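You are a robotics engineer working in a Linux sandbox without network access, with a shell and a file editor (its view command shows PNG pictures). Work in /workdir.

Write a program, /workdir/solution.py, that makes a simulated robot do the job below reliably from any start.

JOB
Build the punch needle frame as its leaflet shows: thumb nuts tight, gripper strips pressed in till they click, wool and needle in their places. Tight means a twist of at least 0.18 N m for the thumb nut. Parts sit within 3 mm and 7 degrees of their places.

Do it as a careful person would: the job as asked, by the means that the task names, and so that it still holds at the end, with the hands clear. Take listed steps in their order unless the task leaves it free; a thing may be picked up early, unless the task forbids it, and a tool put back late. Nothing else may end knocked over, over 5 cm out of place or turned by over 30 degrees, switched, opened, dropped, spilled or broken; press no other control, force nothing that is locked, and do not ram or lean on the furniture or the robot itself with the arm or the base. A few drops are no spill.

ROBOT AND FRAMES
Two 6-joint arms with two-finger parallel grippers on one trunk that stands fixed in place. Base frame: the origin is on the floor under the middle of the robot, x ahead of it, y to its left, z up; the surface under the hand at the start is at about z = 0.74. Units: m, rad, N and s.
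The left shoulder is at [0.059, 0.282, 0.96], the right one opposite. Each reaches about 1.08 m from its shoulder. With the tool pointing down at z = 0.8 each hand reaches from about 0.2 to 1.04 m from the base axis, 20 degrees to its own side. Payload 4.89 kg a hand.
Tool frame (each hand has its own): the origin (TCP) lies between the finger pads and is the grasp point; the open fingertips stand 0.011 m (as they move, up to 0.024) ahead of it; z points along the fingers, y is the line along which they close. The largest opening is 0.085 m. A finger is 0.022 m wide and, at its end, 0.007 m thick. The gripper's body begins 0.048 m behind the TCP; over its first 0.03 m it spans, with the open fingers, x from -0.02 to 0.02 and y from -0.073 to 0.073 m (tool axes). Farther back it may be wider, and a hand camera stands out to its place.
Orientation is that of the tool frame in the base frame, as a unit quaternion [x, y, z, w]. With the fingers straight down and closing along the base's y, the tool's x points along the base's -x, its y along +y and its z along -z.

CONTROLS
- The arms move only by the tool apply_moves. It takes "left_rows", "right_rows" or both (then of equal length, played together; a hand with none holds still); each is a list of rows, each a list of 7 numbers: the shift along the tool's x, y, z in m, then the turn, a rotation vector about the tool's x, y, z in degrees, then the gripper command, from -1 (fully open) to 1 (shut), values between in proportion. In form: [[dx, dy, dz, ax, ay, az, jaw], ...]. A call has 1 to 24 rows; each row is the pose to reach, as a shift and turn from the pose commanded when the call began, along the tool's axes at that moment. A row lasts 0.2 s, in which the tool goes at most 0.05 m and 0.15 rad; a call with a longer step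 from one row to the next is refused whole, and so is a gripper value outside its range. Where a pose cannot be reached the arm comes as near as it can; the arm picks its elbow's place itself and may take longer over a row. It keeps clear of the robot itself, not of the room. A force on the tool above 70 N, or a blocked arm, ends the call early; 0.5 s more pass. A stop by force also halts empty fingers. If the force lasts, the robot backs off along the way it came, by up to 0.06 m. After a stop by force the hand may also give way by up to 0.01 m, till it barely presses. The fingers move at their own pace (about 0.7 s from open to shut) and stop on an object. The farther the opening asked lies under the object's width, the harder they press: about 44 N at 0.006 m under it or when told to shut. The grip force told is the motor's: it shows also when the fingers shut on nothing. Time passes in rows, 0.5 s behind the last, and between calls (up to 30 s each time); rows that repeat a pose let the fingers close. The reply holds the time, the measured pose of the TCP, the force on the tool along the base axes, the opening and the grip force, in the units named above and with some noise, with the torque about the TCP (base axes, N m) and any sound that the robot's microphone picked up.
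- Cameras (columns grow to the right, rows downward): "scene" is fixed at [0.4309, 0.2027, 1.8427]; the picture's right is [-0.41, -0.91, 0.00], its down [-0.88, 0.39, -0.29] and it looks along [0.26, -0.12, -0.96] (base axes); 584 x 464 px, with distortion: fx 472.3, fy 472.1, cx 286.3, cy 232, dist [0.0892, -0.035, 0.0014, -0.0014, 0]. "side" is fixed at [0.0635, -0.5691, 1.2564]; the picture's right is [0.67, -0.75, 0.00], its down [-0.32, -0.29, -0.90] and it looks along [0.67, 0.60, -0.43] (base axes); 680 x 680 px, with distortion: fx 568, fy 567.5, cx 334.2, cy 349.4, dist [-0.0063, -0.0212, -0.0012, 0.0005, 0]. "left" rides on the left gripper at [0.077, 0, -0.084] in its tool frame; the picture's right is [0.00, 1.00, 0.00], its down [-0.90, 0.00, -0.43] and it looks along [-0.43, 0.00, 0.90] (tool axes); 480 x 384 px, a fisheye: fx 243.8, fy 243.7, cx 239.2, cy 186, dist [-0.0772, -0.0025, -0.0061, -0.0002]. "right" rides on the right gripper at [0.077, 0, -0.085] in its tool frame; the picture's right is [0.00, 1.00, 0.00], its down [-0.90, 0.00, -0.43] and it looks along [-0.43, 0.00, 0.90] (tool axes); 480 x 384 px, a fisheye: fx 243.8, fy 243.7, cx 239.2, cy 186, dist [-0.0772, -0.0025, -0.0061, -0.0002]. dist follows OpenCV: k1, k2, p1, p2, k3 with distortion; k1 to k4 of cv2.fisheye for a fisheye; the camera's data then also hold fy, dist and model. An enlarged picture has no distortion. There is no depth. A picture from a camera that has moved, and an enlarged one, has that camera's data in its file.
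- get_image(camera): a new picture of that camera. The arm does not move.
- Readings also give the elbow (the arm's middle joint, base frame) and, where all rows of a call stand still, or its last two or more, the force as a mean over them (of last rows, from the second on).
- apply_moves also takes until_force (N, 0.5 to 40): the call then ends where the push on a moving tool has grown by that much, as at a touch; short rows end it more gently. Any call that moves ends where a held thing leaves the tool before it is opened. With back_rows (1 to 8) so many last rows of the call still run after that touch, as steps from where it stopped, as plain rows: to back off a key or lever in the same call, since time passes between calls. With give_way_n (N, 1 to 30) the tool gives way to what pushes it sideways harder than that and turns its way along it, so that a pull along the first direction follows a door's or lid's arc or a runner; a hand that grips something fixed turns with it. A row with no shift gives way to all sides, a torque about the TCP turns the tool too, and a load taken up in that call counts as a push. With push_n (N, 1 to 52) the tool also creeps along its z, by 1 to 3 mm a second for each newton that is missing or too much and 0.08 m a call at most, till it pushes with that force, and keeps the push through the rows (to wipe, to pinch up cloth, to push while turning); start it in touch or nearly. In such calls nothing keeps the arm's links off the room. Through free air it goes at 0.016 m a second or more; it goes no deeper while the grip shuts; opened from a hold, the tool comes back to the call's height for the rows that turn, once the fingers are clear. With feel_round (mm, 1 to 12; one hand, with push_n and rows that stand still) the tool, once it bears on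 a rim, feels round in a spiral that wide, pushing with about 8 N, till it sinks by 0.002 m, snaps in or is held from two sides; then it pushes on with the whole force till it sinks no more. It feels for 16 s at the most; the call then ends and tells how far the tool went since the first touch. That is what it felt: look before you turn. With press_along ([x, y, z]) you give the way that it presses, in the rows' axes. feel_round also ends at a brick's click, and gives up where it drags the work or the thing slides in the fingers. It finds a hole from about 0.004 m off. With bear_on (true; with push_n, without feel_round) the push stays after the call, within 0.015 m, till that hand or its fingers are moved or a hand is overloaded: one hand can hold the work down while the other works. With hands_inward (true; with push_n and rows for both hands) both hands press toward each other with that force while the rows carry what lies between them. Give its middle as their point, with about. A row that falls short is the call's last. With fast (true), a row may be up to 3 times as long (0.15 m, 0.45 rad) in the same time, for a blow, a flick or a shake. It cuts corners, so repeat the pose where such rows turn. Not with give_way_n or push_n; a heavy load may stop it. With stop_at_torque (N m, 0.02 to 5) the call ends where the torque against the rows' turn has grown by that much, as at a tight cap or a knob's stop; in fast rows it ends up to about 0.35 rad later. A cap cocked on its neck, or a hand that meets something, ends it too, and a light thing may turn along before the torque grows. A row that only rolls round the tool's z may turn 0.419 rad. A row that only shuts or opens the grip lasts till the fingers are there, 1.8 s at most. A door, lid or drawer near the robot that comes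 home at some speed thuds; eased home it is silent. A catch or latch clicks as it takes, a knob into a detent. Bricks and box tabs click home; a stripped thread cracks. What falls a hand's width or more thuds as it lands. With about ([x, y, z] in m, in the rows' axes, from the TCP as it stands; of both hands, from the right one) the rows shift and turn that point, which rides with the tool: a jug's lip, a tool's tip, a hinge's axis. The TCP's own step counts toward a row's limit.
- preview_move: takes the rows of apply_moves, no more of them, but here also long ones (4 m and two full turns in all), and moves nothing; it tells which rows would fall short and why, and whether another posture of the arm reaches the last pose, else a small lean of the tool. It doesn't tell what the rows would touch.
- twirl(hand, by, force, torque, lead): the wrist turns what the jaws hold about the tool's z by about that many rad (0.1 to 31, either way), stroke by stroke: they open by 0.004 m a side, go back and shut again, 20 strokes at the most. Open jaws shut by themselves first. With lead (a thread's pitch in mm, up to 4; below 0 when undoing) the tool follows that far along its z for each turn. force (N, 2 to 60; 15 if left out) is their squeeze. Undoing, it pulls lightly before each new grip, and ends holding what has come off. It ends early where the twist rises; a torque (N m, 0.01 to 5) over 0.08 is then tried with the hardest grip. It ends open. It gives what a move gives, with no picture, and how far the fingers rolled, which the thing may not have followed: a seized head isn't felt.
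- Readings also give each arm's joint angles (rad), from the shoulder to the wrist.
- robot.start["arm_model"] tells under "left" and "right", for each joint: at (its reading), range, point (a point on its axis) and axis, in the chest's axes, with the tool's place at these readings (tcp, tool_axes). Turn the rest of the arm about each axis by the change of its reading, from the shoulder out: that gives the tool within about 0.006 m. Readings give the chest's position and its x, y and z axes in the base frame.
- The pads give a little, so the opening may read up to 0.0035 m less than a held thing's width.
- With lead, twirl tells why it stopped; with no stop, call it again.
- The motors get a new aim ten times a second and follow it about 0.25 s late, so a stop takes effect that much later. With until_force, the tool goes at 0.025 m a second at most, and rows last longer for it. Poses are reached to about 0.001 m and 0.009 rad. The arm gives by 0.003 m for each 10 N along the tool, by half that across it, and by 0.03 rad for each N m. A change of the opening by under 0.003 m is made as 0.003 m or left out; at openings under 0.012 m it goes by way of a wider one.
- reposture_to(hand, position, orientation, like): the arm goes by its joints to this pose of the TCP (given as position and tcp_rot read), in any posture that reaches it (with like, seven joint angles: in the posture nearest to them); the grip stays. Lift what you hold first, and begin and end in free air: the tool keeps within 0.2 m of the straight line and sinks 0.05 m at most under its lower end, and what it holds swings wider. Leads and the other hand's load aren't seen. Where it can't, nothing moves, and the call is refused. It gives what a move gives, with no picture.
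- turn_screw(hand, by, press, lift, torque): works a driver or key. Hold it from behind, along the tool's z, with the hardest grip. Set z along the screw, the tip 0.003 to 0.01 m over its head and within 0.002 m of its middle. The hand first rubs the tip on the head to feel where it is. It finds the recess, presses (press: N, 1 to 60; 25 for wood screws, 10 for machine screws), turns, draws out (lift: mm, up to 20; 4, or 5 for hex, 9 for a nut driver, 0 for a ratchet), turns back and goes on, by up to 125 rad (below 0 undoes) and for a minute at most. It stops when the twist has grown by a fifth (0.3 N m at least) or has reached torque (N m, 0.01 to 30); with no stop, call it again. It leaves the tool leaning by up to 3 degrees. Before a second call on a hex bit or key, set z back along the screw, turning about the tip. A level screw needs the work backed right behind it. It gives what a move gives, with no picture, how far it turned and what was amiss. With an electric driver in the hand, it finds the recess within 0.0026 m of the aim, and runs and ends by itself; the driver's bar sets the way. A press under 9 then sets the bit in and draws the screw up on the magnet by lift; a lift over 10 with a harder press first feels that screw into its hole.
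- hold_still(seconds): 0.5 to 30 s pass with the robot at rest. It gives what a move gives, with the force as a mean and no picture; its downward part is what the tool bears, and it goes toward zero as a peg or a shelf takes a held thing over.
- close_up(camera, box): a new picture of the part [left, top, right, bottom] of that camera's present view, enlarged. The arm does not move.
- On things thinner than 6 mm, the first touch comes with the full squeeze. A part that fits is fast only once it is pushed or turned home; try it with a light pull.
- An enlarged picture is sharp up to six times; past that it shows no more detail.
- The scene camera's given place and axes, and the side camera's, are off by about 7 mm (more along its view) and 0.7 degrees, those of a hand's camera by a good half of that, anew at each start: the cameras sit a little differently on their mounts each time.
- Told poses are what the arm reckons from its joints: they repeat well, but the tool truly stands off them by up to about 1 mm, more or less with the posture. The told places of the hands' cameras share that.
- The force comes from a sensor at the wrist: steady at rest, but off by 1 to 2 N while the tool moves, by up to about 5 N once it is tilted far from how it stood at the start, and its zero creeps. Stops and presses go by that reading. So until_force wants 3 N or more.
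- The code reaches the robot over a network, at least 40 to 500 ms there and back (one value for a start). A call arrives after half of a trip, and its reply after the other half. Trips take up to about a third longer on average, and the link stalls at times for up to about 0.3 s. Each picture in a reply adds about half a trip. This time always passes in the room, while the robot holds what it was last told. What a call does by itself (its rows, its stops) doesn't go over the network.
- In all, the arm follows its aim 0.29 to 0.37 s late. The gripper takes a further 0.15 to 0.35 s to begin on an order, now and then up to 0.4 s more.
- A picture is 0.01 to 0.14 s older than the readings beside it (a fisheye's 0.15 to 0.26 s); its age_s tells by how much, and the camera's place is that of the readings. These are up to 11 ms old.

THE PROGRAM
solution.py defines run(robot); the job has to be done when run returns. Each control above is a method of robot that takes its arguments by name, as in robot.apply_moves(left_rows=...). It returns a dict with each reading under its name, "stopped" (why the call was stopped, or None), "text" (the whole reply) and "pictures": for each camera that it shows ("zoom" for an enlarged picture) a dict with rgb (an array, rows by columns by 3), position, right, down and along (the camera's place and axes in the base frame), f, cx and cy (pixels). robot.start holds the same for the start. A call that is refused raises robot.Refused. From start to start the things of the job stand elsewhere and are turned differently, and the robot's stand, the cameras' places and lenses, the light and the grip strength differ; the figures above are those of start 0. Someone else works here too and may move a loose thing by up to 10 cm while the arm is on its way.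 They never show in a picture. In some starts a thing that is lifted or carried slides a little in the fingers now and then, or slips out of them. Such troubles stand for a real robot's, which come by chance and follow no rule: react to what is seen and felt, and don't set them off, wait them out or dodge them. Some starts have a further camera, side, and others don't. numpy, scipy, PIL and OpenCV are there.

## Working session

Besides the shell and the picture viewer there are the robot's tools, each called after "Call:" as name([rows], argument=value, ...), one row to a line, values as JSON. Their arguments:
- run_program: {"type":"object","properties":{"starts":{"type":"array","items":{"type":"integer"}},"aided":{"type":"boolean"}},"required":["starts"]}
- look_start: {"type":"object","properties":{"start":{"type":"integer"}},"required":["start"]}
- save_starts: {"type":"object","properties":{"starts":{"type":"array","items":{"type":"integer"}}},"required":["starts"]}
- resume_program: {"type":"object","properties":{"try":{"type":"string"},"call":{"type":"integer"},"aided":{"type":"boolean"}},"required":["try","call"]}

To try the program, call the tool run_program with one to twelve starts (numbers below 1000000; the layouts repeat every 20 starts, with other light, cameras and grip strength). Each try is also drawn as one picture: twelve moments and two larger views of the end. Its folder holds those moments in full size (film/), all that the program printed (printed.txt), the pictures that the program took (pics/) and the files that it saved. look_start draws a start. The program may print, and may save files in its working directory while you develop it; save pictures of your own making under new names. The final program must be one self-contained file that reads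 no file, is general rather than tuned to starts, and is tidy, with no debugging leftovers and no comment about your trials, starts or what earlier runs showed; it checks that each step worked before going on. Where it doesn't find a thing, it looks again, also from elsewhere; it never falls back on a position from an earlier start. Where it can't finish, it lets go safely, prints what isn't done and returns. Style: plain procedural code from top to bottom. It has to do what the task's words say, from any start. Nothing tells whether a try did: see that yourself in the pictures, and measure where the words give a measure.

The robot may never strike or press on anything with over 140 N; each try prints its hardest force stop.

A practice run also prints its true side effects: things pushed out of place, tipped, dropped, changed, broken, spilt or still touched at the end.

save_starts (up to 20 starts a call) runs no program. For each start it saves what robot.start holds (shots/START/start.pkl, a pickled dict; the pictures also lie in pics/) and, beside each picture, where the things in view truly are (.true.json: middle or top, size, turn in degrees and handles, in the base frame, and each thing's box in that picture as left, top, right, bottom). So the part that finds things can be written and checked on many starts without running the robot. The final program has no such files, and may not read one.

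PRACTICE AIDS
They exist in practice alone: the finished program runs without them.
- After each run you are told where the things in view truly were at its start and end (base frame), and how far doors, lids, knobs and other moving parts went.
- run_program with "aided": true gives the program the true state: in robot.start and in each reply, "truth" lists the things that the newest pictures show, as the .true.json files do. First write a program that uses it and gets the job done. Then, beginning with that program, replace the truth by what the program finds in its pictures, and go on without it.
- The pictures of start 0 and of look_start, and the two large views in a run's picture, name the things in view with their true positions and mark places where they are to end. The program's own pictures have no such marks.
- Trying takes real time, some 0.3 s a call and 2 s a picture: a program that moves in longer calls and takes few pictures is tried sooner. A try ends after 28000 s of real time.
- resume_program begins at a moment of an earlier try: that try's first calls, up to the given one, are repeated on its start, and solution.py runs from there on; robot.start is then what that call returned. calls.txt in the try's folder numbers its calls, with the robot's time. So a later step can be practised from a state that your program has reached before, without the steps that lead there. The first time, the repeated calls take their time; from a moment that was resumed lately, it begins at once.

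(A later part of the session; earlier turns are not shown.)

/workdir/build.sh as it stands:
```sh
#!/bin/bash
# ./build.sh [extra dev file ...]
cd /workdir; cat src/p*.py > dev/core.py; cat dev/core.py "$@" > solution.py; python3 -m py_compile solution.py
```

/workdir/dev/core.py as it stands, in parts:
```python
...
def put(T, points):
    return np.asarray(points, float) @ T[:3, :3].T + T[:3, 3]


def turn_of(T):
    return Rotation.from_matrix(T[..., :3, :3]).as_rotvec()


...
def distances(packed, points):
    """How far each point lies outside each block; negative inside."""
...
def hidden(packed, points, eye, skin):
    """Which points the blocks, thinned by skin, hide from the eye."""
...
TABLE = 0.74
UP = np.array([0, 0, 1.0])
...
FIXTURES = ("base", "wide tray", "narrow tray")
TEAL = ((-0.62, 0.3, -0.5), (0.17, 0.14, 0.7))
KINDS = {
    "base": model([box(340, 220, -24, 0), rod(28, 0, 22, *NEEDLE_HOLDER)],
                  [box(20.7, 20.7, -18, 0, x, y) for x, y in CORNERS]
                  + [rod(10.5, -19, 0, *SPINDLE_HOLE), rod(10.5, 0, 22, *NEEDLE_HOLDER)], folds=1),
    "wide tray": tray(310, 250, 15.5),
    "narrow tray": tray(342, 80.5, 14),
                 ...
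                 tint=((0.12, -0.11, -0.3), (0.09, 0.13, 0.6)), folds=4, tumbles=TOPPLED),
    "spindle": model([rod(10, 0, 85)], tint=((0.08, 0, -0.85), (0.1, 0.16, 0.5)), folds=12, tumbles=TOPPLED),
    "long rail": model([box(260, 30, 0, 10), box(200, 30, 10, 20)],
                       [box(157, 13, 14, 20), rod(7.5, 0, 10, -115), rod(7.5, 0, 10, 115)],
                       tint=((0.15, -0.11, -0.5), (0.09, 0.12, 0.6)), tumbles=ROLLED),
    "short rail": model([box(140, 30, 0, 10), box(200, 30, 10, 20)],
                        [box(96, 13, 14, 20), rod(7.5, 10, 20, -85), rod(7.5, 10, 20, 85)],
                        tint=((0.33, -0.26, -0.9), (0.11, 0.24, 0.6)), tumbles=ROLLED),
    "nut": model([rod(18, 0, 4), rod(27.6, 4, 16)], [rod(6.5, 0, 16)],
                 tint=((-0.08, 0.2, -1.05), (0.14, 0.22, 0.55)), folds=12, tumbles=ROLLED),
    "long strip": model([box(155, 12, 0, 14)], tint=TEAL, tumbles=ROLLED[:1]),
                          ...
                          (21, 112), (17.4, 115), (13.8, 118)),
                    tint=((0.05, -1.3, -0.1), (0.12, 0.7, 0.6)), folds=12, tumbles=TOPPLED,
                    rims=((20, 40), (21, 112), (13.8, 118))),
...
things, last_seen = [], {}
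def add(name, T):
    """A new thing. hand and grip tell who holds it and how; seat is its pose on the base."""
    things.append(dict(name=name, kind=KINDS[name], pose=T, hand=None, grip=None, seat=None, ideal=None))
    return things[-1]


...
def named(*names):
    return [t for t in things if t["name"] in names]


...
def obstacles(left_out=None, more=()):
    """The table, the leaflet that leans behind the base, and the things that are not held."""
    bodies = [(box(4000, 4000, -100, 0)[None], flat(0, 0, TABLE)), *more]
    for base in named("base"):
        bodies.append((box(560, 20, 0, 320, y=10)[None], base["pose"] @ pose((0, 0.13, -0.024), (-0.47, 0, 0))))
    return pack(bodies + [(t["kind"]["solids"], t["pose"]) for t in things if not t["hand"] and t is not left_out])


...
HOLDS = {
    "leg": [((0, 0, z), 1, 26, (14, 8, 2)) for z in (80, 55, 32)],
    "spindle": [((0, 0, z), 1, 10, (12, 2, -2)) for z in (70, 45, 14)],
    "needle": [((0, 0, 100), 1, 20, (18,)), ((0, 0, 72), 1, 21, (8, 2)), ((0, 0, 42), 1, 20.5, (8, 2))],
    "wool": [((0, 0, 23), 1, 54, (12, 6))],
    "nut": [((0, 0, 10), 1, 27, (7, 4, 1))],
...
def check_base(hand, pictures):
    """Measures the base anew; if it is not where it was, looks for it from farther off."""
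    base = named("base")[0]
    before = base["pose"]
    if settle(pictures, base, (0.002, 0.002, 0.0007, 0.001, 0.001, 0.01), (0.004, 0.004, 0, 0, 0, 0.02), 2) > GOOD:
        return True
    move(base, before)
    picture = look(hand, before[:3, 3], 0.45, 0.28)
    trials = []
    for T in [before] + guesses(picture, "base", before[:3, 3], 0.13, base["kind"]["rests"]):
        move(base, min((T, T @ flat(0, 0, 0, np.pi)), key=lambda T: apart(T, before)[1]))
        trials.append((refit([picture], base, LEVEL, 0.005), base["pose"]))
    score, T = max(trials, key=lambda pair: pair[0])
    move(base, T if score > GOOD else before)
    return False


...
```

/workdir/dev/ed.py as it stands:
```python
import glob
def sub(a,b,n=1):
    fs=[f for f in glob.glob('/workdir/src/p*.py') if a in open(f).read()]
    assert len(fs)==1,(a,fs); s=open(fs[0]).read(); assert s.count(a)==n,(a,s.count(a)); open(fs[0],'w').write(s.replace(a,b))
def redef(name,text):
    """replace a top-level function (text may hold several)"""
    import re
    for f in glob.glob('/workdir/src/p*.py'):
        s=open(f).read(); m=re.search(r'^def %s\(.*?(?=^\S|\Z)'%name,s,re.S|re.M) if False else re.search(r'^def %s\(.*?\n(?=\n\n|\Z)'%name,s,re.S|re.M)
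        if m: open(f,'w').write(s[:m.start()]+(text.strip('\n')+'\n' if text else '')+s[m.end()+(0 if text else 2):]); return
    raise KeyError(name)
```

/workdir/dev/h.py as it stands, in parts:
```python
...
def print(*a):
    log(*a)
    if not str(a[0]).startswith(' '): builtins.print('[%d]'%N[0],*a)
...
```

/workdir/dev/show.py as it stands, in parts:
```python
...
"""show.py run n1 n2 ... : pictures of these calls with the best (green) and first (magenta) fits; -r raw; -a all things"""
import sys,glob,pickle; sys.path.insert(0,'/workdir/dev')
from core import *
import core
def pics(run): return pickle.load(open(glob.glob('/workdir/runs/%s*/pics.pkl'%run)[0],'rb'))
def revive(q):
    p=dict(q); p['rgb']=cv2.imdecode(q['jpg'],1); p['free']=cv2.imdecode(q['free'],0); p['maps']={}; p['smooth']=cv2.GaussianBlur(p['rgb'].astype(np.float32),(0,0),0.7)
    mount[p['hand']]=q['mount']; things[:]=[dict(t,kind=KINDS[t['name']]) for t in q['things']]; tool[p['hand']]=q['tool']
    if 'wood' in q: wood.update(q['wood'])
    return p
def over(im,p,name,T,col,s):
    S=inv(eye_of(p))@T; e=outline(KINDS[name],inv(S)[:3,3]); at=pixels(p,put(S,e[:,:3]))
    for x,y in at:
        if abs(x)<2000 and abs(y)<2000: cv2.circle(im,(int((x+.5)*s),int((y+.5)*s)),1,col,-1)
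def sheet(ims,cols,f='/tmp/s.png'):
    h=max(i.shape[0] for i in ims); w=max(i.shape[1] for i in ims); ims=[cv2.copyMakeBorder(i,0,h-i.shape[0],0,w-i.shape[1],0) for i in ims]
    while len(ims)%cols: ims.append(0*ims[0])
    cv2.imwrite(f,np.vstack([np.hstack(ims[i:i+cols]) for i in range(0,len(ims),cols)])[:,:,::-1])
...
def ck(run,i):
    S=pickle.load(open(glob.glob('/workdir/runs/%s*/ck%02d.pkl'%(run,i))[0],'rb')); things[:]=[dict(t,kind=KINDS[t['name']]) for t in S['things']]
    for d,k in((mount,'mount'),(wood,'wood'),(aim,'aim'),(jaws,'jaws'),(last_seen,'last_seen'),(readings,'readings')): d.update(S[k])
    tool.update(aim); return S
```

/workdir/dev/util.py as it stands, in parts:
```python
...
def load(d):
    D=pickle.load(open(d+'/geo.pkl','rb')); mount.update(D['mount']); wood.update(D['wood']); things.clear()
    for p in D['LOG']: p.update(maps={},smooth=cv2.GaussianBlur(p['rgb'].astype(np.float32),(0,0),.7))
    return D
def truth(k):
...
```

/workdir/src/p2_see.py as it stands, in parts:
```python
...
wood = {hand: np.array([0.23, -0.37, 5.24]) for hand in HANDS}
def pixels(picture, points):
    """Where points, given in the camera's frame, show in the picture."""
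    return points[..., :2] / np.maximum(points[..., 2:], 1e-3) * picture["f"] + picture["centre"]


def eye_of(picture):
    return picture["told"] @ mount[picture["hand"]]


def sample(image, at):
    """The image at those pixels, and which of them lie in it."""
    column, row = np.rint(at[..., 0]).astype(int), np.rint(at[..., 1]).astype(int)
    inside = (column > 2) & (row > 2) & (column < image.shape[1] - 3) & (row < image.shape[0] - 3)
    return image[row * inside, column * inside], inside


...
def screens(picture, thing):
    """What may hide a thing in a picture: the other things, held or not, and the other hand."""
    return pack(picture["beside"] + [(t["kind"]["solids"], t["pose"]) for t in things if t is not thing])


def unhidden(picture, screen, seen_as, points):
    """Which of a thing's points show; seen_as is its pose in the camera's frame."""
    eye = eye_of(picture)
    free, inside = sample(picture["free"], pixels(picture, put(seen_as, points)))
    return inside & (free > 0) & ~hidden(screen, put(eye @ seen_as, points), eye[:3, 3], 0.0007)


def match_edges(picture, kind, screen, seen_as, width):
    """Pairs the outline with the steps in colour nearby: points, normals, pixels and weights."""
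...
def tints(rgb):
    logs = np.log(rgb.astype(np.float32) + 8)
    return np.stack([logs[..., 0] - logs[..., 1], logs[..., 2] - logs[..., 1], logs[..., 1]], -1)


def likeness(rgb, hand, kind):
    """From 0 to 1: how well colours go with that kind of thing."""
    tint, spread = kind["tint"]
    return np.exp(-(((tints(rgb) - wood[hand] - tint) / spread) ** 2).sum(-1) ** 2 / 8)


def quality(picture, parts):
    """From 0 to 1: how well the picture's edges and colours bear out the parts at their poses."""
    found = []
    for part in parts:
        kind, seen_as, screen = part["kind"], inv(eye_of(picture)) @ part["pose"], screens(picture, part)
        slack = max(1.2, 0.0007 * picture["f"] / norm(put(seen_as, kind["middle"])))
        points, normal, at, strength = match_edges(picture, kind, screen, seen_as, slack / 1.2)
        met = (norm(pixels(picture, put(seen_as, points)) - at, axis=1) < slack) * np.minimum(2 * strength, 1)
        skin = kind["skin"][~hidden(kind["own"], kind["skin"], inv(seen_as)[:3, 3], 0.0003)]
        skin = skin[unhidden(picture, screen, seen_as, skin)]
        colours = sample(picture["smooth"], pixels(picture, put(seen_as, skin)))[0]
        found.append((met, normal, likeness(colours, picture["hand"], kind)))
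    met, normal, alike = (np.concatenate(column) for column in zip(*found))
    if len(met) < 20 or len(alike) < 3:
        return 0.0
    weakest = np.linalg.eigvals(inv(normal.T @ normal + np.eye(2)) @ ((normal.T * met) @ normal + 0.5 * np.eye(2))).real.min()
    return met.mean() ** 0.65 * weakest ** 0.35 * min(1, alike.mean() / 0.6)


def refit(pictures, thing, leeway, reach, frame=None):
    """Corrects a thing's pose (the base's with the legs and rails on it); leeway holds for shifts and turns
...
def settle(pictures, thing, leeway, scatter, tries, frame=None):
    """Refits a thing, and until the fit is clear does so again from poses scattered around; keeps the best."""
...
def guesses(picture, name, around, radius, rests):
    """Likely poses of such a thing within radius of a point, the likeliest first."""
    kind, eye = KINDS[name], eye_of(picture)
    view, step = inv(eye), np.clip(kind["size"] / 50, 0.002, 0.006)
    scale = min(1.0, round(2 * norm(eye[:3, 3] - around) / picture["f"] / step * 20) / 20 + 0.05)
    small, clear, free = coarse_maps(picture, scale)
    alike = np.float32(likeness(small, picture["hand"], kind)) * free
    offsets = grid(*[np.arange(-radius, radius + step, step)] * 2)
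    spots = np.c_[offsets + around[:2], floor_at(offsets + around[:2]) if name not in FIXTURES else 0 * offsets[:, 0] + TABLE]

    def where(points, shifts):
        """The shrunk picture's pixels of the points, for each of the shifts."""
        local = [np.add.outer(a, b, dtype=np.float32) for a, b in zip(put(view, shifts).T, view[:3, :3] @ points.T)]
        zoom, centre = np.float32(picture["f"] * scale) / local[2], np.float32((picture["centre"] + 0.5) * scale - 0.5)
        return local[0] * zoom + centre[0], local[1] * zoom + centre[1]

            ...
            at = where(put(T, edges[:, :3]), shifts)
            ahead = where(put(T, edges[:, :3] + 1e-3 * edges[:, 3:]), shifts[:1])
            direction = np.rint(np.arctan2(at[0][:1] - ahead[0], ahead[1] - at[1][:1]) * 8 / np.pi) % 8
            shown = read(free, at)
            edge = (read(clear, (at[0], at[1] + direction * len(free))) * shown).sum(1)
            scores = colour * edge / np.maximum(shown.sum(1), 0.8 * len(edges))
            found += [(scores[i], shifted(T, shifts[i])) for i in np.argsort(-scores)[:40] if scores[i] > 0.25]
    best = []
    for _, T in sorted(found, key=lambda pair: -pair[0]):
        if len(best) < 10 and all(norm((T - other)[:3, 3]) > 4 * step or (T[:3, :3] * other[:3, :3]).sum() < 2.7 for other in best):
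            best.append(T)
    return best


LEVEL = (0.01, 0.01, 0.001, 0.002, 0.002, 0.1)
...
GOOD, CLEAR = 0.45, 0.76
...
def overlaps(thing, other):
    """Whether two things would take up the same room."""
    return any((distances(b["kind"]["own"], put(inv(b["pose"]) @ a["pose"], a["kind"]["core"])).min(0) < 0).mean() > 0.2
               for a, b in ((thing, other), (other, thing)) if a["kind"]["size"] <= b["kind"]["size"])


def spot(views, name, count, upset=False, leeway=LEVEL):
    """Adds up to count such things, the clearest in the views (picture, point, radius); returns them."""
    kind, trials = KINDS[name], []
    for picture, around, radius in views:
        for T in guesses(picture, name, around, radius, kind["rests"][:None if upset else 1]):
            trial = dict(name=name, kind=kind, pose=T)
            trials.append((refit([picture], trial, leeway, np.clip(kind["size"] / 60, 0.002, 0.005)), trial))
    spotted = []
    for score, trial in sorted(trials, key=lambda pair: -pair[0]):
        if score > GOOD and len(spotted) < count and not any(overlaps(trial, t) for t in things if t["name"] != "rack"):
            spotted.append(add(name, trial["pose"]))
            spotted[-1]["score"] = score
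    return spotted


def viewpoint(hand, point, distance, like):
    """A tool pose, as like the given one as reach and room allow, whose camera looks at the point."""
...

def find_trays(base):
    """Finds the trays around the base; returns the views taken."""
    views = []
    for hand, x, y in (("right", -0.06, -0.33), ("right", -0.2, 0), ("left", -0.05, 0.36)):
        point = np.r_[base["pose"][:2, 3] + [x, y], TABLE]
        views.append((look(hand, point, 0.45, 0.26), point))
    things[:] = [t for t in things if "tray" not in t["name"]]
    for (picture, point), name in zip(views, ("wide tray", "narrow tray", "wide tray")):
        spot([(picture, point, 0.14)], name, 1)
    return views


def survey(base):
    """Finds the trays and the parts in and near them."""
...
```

```bash
cd /workdir; cat > dev/col.py <<'E'
import sys; sys.path.insert(0,'/workdir/dev')
from show import *
out=[]
for d in sorted(glob.glob('/workdir/runs/019*')+glob.glob('/workdir/runs/020*')+glob.glob('/workdir/runs/017*')):
    for q in pickle.load(open(d+'/pics.pkl','rb')):
        names={f[0] for f in q['fits']}
        if not names: continue
        p=revive(q)
        for name in names:
            if name=='base' and q['n']%3: continue
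            _,T,s=max([f for f in q['fits'] if f[0]==name],key=lambda f:f[2])
            c=named(name); part=min(c,key=lambda t:norm(t['pose'][:3,3]-T[:3,3])) if c else add(name,T)
            part['pose']=T; kind=part['kind']; S=inv(eye_of(p))@T; scr=screens(p,part)
            slack=max(1.2,0.0007*p['f']/norm(put(S,kind['middle'])))
            pts,nrm,at,st=match_edges(p,kind,scr,S,slack/1.2)
            if len(pts)<20: continue
            met=((norm(pixels(p,put(S,pts))-at,axis=1)<slack)*np.minimum(2*st,1)).mean()
            skin=kind['skin'][~hidden(kind['own'],kind['skin'],inv(S)[:3,3],0.0003)]; skin=skin[unhidden(p,scr,S,skin)]
            col=sample(p['smooth'],pixels(p,put(S,skin)))[0]
            out.append(dict(run=d[-11:],n=q['n'],name=name,by=q['by'],met=met,col=col,wood=wood[p['hand']].copy(),held=bool(part.get('hand')),s=s))
pickle.dump(out,open('/tmp/col.pkl','wb')); print(len(out))
E
timeout 550 python3 dev/col.py; cat > /tmp/t.py <<'E'
import sys; sys.path.insert(0,'/workdir/dev')
from show import *
np.set_printoptions(precision=2,suppress=True,linewidth=200)
O=pickle.load(open('/tmp/col.pkl','rb'))
print('wood'); 
for r in sorted({o['run'] for o in O}): print(r[-2:],np.unique([o['wood'] for o in O if o['run']==r],axis=0).ravel(),end=' | ')
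print()
for name in KINDS:
  for held in (False,True):
    Q=[o for o in O if o['name']==name and o['met']>.62 and len(o['col'])>5 and o['held']==held]
    if not Q: continue
    M=np.array([np.median(tints(o['col'])-o['wood'],0) for o in Q]); A=[]
    for o in Q: wood['left']=o['wood']; A.append(likeness(o['col'],'left',KINDS[name]).mean())
    print(name,'held' if held else '',len(Q),'lo',M.min(0),'med',np.median(M,0),'hi',M.max(0),'alike',np.percentile(A,[0,5,25,50]))
E
python3 /tmp/t.py
```

```text
940
wood
27 [ 0.24 -0.35  5.04  0.31 -0.38  4.95] | 40 [ 0.22 -0.39  4.94  0.23 -0.41  5.05] | 41 [ 0.21 -0.3   5.26  0.22 -0.31  5.31] | 42 [ 0.2  -0.4   5.28  0.2  -0.42  5.27] | 43 [ 0.23 -0.39  4.99  0.24 -0.43  5.12] | 44 [ 0.25 -0.4   5.25  0.28 -0.42  5.25] | 45 [ 0.21 -0.33  5.01  0.21 -0.37  5.08] | 46 [ 0.21 -0.41  5.08  0.26 -0.45  5.14] | 47 [ 0.21 -0.38  5.2   0.23 -0.36  5.3 ] | 48 [ 0.19 -0.34  4.9   0.26 -0.38  5.03] | 49 [ 0.24 -0.4   5.12  0.25 -0.42  5.04] | 50 [ 0.22 -0.36  5.24  0.26 -0.41  5.15] | 51 [ 0.23 -0.4   5.16  0.25 -0.4   5.26] | 52 [ 0.22 -0.38  5.22  0.23 -0.41  5.08] | 53 [ 0.25 -0.41  5.    0.26 -0.41  5.18] | 54 [ 0.25 -0.42  5.13  0.28 -0.45  5.17] | 55 [ 0.24 -0.4   5.27  0.25 -0.41  5.31] | 
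base  58 lo [-0.05 -0.04 -0.38] med [ 0.02 -0.01 -0.11] hi [0.03 0.05 0.06] alike [0.7  0.9  0.94 0.96]
leg  153 lo [-0.16 -0.17 -0.7 ] med [ 0.1  -0.1  -0.23] hi [0.15 0.35 0.12] alike [0.   0.32 0.72 0.76]
leg held 37 lo [ 0.08 -0.23 -0.76] med [ 0.12 -0.13 -0.35] hi [ 0.2   0.02 -0.08] alike [0.2  0.23 0.64 0.72]
spindle  47 lo [ 0.03 -0.03 -1.19] med [ 0.08  0.02 -0.93] hi [ 0.12  0.07 -0.46] alike [0.52 0.58 0.83 0.9 ]
spindle held 8 lo [ 0.1  -0.   -1.48] med [ 0.11  0.06 -1.12] hi [ 0.12  0.07 -1.05] alike [0.47 0.49 0.58 0.66]
long rail  66 lo [ 0.06 -0.13 -0.58] med [ 0.11 -0.09 -0.34] hi [ 0.15  0.01 -0.1 ] alike [0.57 0.6  0.81 0.92]
long rail held 11 lo [ 0.1  -0.1  -0.42] med [ 0.12 -0.09 -0.33] hi [ 0.14 -0.07 -0.21] alike [0.8  0.82 0.91 0.93]
short rail  65 lo [ 0.22 -0.39 -0.97] med [ 0.31 -0.2  -0.64] hi [ 0.35 -0.05 -0.42] alike [0.5  0.54 0.66 0.79]
short rail held 17 lo [ 0.3  -0.28 -0.83] med [ 0.32 -0.22 -0.69] hi [ 0.34 -0.17 -0.57] alike [0.69 0.7  0.81 0.85]
nut  87 lo [-0.15  0.26 -1.3 ] med [-0.12  0.3  -1.04] hi [-0.09  0.35 -0.72] alike [0.65 0.74 0.8  0.83]
nut held 24 lo [-0.26  0.21 -1.64] med [-0.13  0.28 -1.34] hi [-0.07  0.47 -0.18] alike [0.27 0.76 0.9  0.91]
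long strip  63 lo [-0.75  0.2  -0.93] med [-0.55  0.27 -0.49] hi [-0.36  0.36 -0.24] alike [0.47 0.5  0.55 0.6 ]
long strip held 21 lo [-0.72  0.29 -0.75] med [-0.59  0.33 -0.53] hi [-0.48  0.36 -0.28] alike [0.6  0.61 0.65 0.71]
short strip  60 lo [-0.8  -0.1  -1.18] med [-0.56  0.31 -0.48] hi [ 0.11  0.41 -0.21] alike [0.41 0.46 0.55 0.63]
short strip held 25 lo [-0.76  0.29 -0.93] med [-0.62  0.33 -0.63] hi [-0.47  0.37 -0.2 ] alike [0.52 0.54 0.69 0.77]
wool  49 lo [ 0.5  -0.39 -0.9 ] med [ 0.61 -0.3  -0.65] hi [ 0.69 -0.13 -0.46] alike [0.61 0.67 0.75 0.79]
wool held 7 lo [ 0.62 -0.31 -1.12] med [ 0.63 -0.27 -0.8 ] hi [ 0.65 -0.27 -0.7 ] alike [0.67 0.7  0.8  0.87]
needle  57 lo [-0.21 -0.95 -0.38] med [ 0.06 -0.73 -0.03] hi [ 0.09 -0.38  0.25] alike [0.13 0.21 0.61 0.75]
needle held 3 lo [ 0.05 -1.15 -0.17] med [ 0.05 -1.11 -0.13] hi [ 0.06 -1.02  0.02] alike [0.69 0.7  0.74 0.78]
```

```bash
cd /workdir; cat > /tmp/t.py <<'E'
import sys; sys.path.insert(0,'/workdir/dev')
from show import *
ims=[]
for r in ('020_start46','020_start52','020_start55','019_start40','019_start42','020_start47'):
    P=[q for q in pics(r) if q['by'].endswith(('find_trays','survey'))]
    p=revive(P[0]); ck(r,0); im=p['rgb'].copy()
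    for t in things:
        if 'strip' in t['name'] or 'tray' in t['name']: over(im,p,t['name'],t['pose'],(0,255,0),1)
    cv2.putText(im,r,(4,16),0,0.5,(255,255,0),1); ims.append(im)
sheet(ims,3)
E
python3 /tmp/t.py
```

```text
(no output)
```

View /tmp/s.png

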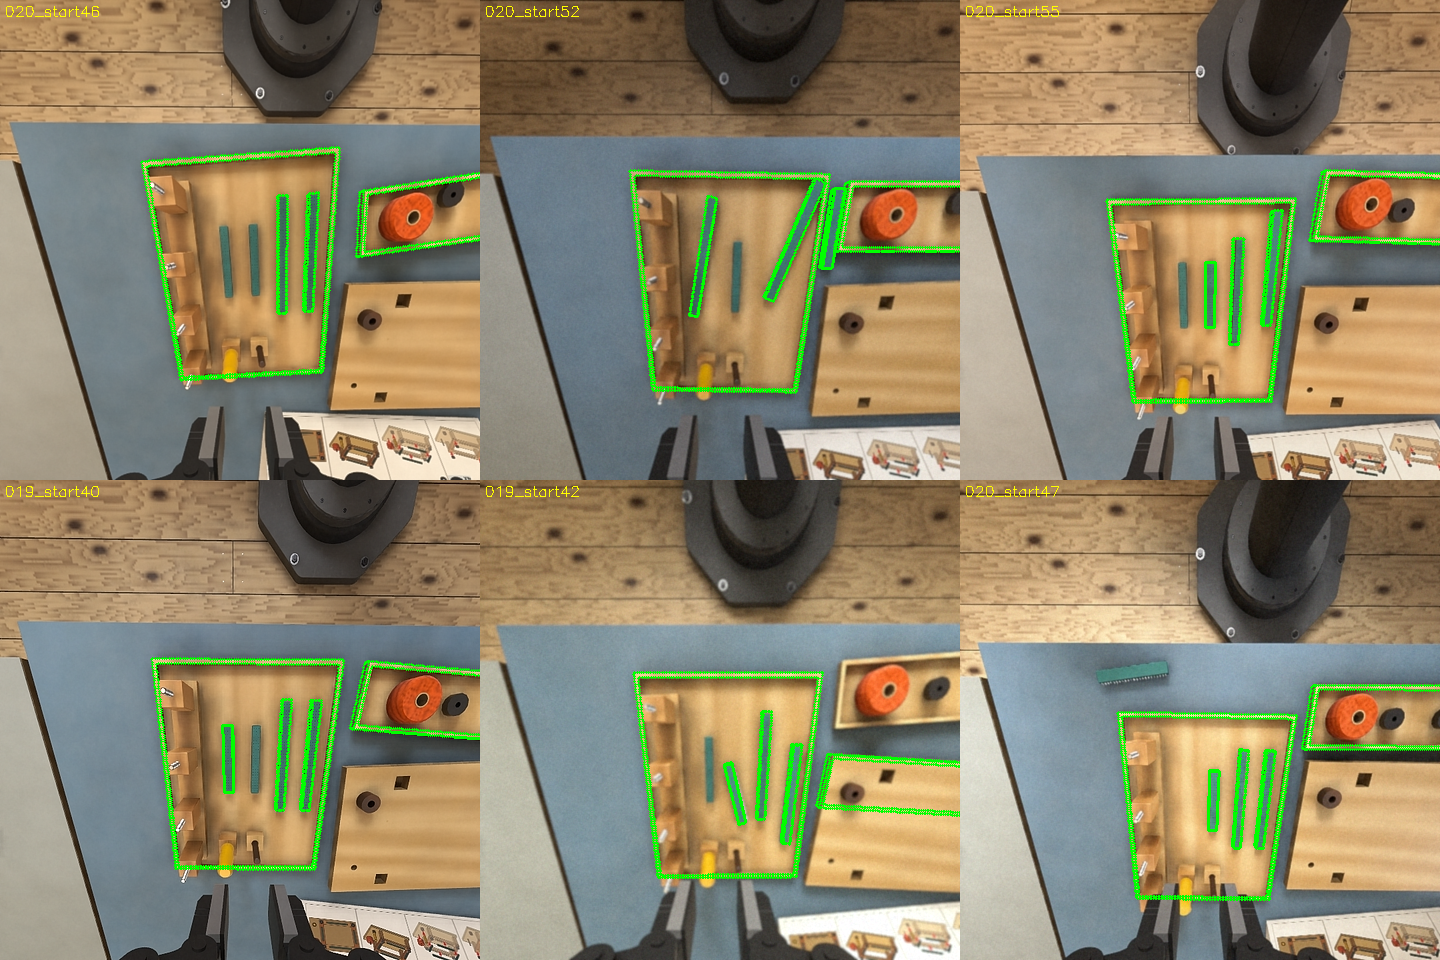

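```bash
cd /workdir; python3 - <<'E'
import sys; sys.path.insert(0,'/workdir/dev')
from ed import *
sub('''    return any((distances(b["kind"]["own"], put(inv(b["pose"]) @ a["pose"], a["kind"]["core"])).min(0) < 0).mean() > 0.2
               for a, b in ((thing, other), (other, thing)) if a["kind"]["size"] <= b["kind"]["size"])''',
'''    return any((distances(b["kind"]["own"], put(inv(b["pose"]) @ a["pose"], a["kind"]["core"])).min(0) < 0).mean() > 0.2
               for a, b in ((thing, other), (other, thing)))''')
sub('''
    def where(points, shifts):''','''    spots = spots[distances(obstacles(), spots + 0.007 * UP).min(0) > -0.001]

    def where(points, shifts):''')
sub('''    tint, spread = kind["tint"]
    return np.exp(-(((tints(rgb) - wood[hand] - tint) / spread) ** 2).sum(-1) ** 2 / 8)''',
'''    tint, spread = kind["tint"]
    glare = np.interp(rgb[..., :1], (240, 253), (1, 1.8))
    return np.exp(-(((tints(rgb) - wood[hand] - tint) / spread / glare) ** 2).sum(-1) ** 2 / 8)''')
sub('min(1, alike.mean() / 0.6)','min(1, 0.5 + alike.mean())')
sub('tint=((0.05, -1.3, -0.1), (0.12, 0.7, 0.6))','tint=((0.03, -0.9, -0.05), (0.13, 0.42, 0.6))')
sub('tint=((-0.08, 0.2, -1.05), (0.14, 0.22, 0.55))','tint=((-0.12, 0.28, -1.15), (0.14, 0.2, 0.6))')
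sub('tint=((0.08, 0, -0.85), (0.1, 0.16, 0.5))','tint=((0.08, 0.02, -0.95), (0.1, 0.16, 0.55))')
sub('tint=((0.15, -0.11, -0.5), (0.09, 0.12, 0.6))','tint=((0.13, -0.1, -0.42), (0.09, 0.12, 0.6))')
sub('tint=((0.33, -0.26, -0.9), (0.11, 0.24, 0.6))','tint=((0.31, -0.22, -0.75), (0.11, 0.22, 0.6))')
sub('TEAL = ((-0.62, 0.3, -0.5), (0.17, 0.14, 0.7))','TEAL = ((-0.6, 0.3, -0.5), (0.2, 0.14, 0.7))')
E
./build.sh; cat > dev/sv.py <<'E'
import sys,time; sys.path.insert(0,'/workdir/dev')
from show import *
from util import truth
np.set_printoptions(precision=1,suppress=True,linewidth=200)
for d in sorted(sum([glob.glob('/workdir/runs/%s*'%a) for a in sys.argv[1:]],[])):
    r=d.split('/')[-1]; P=[revive(q) for q in pics(r) if q['by'].endswith(('find_trays','survey'))][:3]
    ck(r,0); things[:]=named('base'); things[0]['seat']=None; it=iter(P); core.look=lambda *a,**k:next(it); t0=time.time()
    survey(things[0]); TR=truth(int(r.split('start')[1]))
    bad=[(n,round(1e3*min([norm(t['pose'][:2,3]-T[:2,3]) for t in named(n)]+[1]))) for n,T in TR if n in KINDS]
    print(r,'%.0fs'%(time.time()-t0),{n:len(named(n)) for n in KINDS if len(named(n))!={'wide tray':2,'leg':4,'nut':4,'long rail':2,'short rail':2,'long strip':2,'short strip':2}.get(n,1)},[b for b in bad if b[1]>4],[(t['name'],round(float(t['score']),2)) for t in things if t.get('score',1)<.72],flush=True)
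E
(timeout 560 python3 dev/sv.py 019 020_start44 020_start45 020_start46 020_start47 > /tmp/a.txt 2>&1 &  timeout 560 python3 dev/sv.py 020_start48 020_start49 020_start5 > /tmp/b.txt 2>&1; wait); cat /tmp/a.txt /tmp/b.txt
```

```text
019_start40 17s {} [] []
019_start41 23s {} [('leg', 5), ('leg', 5), ('spindle', 5)] []
019_start42 24s {} [] [('narrow tray', 0.6), ('wool', 0.65)]
019_start43 21s {} [] []
020_start44 20s {} [] []
020_start45 21s {} [] []
020_start46 19s {} [] []
020_start47 22s {'short strip': 1} [] []
020_start48 18s {} [] [('wool', 0.71)]
020_start49 18s {} [] []
020_start50 19s {} [] []
020_start51 20s {} [] []
020_start52 22s {} [] []
020_start53 22s {} [] []
020_start54 19s {'rack': 0, 'leg': 0, 'spindle': 0, 'needle': 0} [('leg', 1000), ('leg', 1000), ('leg', 1000), ('leg', 1000), ('spindle', 1000), ('needle', 1000)] [('wide tray', 0.66)]
020_start55 22s {} [] []
```

```bash
cd /workdir; cat > /tmp/t.py <<'E'
import sys,time; sys.path.insert(0,'/workdir/dev')
from show import *
np.set_printoptions(precision=3,suppress=True,linewidth=200)
ims=[]
for r,k,name,off,rad in (('019_start42',1,'narrow tray',(-.2,0),.14),('020_start54',0,'wide tray',(-.06,-.33),.14),('020_start47',0,'short strip',(-.06,-.33),.3)):
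    P=[revive(q) for q in pics(r) if q['by'].endswith(('find_trays','survey'))][:3]; ck(r,0)
    if 'tray' in name: things[:]=named('base')
    p=P[k]; pt=np.r_[things[0]['pose'][:2,3]+off,TABLE] if 'tray' in name else np.r_[named('base')[0]['pose'][:2,3]+off,TABLE]; im=p['rgb'].copy()
    for T in guesses(p,name,pt,rad,KINDS[name]['rests']):
        t=dict(name=name,kind=KINDS[name],pose=T); s=refit([p],t,LEVEL,np.clip(t['kind']['size']/60,.002,.005)); print(r,T[:3,3],t['pose'][:3,3],np.degrees(turn_of(t['pose']))[2].round(),round(s,2))
        if s>.45: over(im,p,name,t['pose'],(0,255,0),1)
    ims.append(im)
sheet(ims,3)
E
python3 /tmp/t.py
```

```text
019_start42 [0.547 0.218 0.74 ] [0.545 0.217 0.74 ] 92.0 0.57
019_start42 [0.553 0.128 0.74 ] [0.552 0.122 0.74 ] 95.0 0.43
019_start42 [0.553 0.17  0.74 ] [0.551 0.174 0.74 ] 93.0 0.45
019_start42 [0.547 0.194 0.74 ] [0.544 0.188 0.74 ] 93.0 0.6
019_start42 [0.541 0.248 0.74 ] [0.541 0.246 0.74 ] 93.0 0.38
019_start42 [0.553 0.092 0.74 ] [0.551 0.091 0.74 ] 94.0 0.44
019_start42 [0.541 0.272 0.74 ] [0.539 0.272 0.74 ] 93.0 0.4
019_start42 [0.559 0.068 0.74 ] [0.558 0.067 0.74 ] 94.0 0.34
019_start42 [0.541 0.308 0.74 ] [0.537 0.312 0.74 ] 93.0 0.45
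019_start42 [0.433 0.104 0.74 ] [0.434 0.101 0.74 ] 90.0 0.25
020_start54 [ 0.769 -0.183  0.74 ] [ 0.77  -0.185  0.741] 10.0 0.62
020_start54 [ 0.697 -0.195  0.74 ] [ 0.696 -0.194  0.74 ] 8.0 0.44
020_start54 [ 0.763 -0.135  0.74 ] [ 0.764 -0.132  0.74 ] 179.0 0.39
020_start54 [ 0.727 -0.135  0.74 ] [ 0.729 -0.133  0.74 ] 178.0 0.35
020_start54 [ 0.811 -0.177  0.74 ] [ 0.815 -0.177  0.74 ] 10.0 0.27
020_start54 [ 0.757 -0.123  0.74 ] [ 0.755 -0.126  0.74 ] 10.0 0.66
020_start54 [ 0.745 -0.189  0.74 ] [ 0.75  -0.188  0.741] 10.0 0.37
020_start54 [ 0.733 -0.165  0.74 ] [ 0.731 -0.162  0.74 ] 100.0 0.44
020_start54 [ 0.721 -0.189  0.74 ] [ 0.72 -0.19  0.74] 9.0 0.43
020_start54 [ 0.775 -0.207  0.74 ] [ 0.773 -0.198  0.74 ] 17.0 0.29
020_start47 [ 0.586 -0.101  0.746] [ 0.585 -0.101  0.746] -1.0 0.23
020_start47 [ 0.574 -0.101  0.746] [ 0.575 -0.101  0.746] -1.0 0.24
020_start47 [ 0.61  -0.152  0.752] [ 0.609 -0.147  0.752] -0.0 0.63
020_start47 [ 0.55  -0.101  0.746] [ 0.552 -0.101  0.746] -0.0 0.34
020_start47 [ 0.562 -0.101  0.746] [ 0.562 -0.101  0.746] -0.0 0.18
020_start47 [ 0.399 -0.307  0.746] [ 0.4   -0.308  0.746] 75.0 0.81
020_start47 [ 0.624 -0.152  0.752] [ 0.623 -0.147  0.752] -0.0 0.56
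020_start47 [ 0.602 -0.152  0.752] [ 0.6   -0.147  0.752] -1.0 0.56
020_start47 [ 0.542 -0.15   0.752] [ 0.544 -0.147  0.752] -0.0 0.44
020_start47 [ 0.406 -0.307  0.74 ] [ 0.407 -0.306  0.74 ] 97.0 0.84
```

View /tmp/s.png

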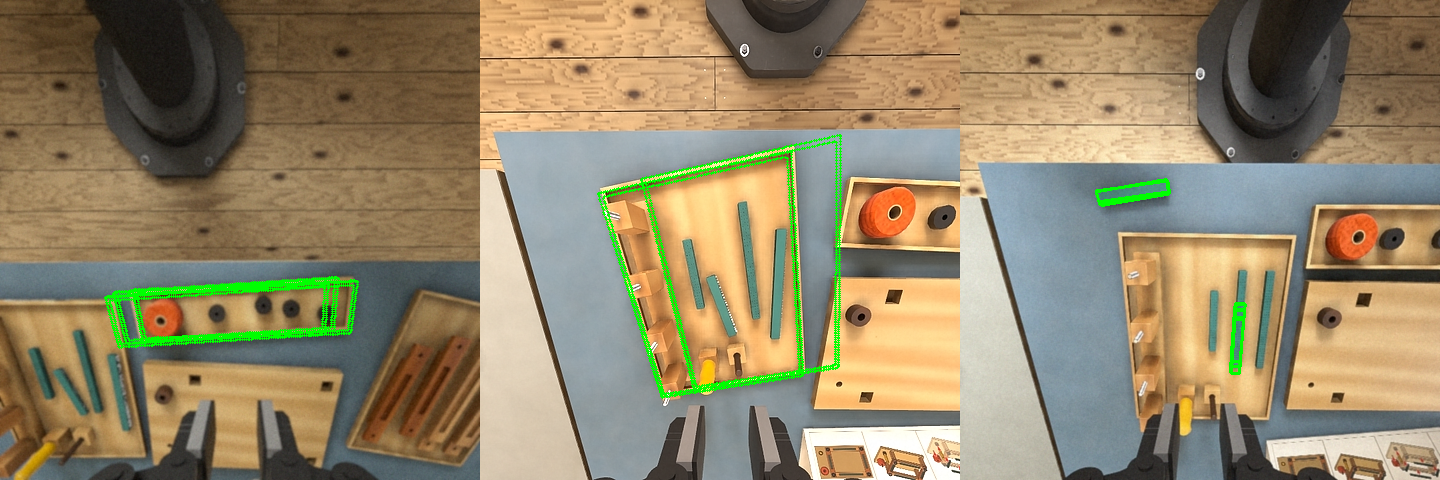

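```bash
cd /workdir; python3 - <<'E'
import sys; sys.path.insert(0,'/workdir/dev')
from ed import *
sub('''    spots = spots[distances(obstacles(), spots + 0.007 * UP).min(0) > -0.001]
''','''    for other in named(*HOLDS) if name in HOLDS else ():
        spots = spots[distances(other["kind"]["own"], put(inv(other["pose"]), spots + 0.007 * UP)).min(0) > 0.004]
''')
sub('''    for _, T in sorted(found, key=lambda pair: -pair[0]):
        if len(best) < 10 and all(norm((T - other)[:3, 3]) > 4 * step or (T[:3, :3] * other[:3, :3]).sum() < 2.7 for other in best):
            best.append(T)
''','''    for score, T in sorted(found, key=lambda pair: -pair[0]):
        if len(best) < 10 and all(norm((T - S)[:3, 3]) > 4 * step or (T * S)[:3, :3].sum() < 2.7 for _, S in best):
            best.append((score, T))
''')
sub('"""Likely poses of such a thing within radius of a point, the likeliest first."""','"""Likely poses of such a thing within radius of a point, each after its rough score."""')
redef('spot','''
def spot(views, name, count, upset=False, leeway=LEVEL):
    """Adds up to count such things, the clearest in the views (picture, point, radius); returns them."""
    kind, trials, spotted = KINDS[name], [], []
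    for picture, around, radius in views:
        for rough, T in guesses(picture, name, around, radius, kind["rests"][:None if upset else 1]):
            trial = dict(name=name, kind=kind, pose=T)
            score = refit([picture], trial, leeway, np.clip(kind["size"] / 60, 0.002, 0.005))
            if score > GOOD:
                trials.append((score + 2 * rough, picture, trial))
    for rank, picture, trial in sorted(trials, key=lambda entry: -entry[0]):
        if len(spotted) < count and not any(overlaps(trial, t) for t in things if t["name"] != "rack"):
            spotted.append(add(name, trial["pose"]))
            spotted[-1]["score"] = settle([picture], spotted[-1], leeway, (0.003, 0.003, 0, 0, 0, 0.01), 10)
    return spotted
''')
sub('''for T in [before] + guesses(picture''','''for _, T in [(1, before)] + guesses(picture''')
E
./build.sh; sed -i 's/for T in guesses/for g,T in guesses/; s/print(r,T/print(r,round(float(g),2),T/' /tmp/t.py; python3 /tmp/t.py | awk '$NF>0.5'; (timeout 560 python3 dev/sv.py 019 020_start44 020_start45 020_start46 020_start47 > /tmp/a.txt 2>&1 &  timeout 560 python3 dev/sv.py 020_start48 020_start49 020_start5 > /tmp/b.txt 2>&1; wait); cat /tmp/a.txt /tmp/b.txt
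```

```text
019_start42 0.92 [0.547 0.218 0.74 ] [0.545 0.217 0.74 ] 92.0 0.57
019_start42 0.8 [0.679 0.212 0.74 ] [0.679 0.212 0.74 ] 87.0 0.62
019_start42 0.72 [0.547 0.194 0.74 ] [0.544 0.188 0.74 ] 93.0 0.6
020_start54 0.85 [ 0.769 -0.183  0.74 ] [ 0.77  -0.185  0.741] 10.0 0.62
020_start54 0.58 [ 0.757 -0.123  0.74 ] [ 0.755 -0.126  0.74 ] 10.0 0.66
020_start47 0.73 [ 0.399 -0.307  0.746] [ 0.4   -0.308  0.746] 75.0 0.81
020_start47 0.7 [ 0.406 -0.307  0.74 ] [ 0.407 -0.306  0.74 ] 97.0 0.84
020_start47 0.7 [ 0.413 -0.306  0.746] [ 0.414 -0.306  0.746] -63.0 0.8
019_start40 20s {} [] []
019_start41 27s {} [('leg', 5), ('leg', 5), ('spindle', 5)] []
019_start42 26s {} [] [('wool', 0.65)]
019_start43 21s {} [] []
020_start44 19s {} [] []
020_start45 19s {} [] []
020_start46 19s {} [] []
020_start47 20s {'short strip': 1} [] []
020_start48 21s {} [] [('wool', 0.71)]
020_start49 20s {} [] []
020_start50 21s {} [] []
020_start51 21s {} [('short rail', 11)] []
020_start52 20s {} [] [('wool', 0.69)]
020_start53 22s {} [] []
020_start54 22s {} [] []
020_start55 19s {} [] []
```

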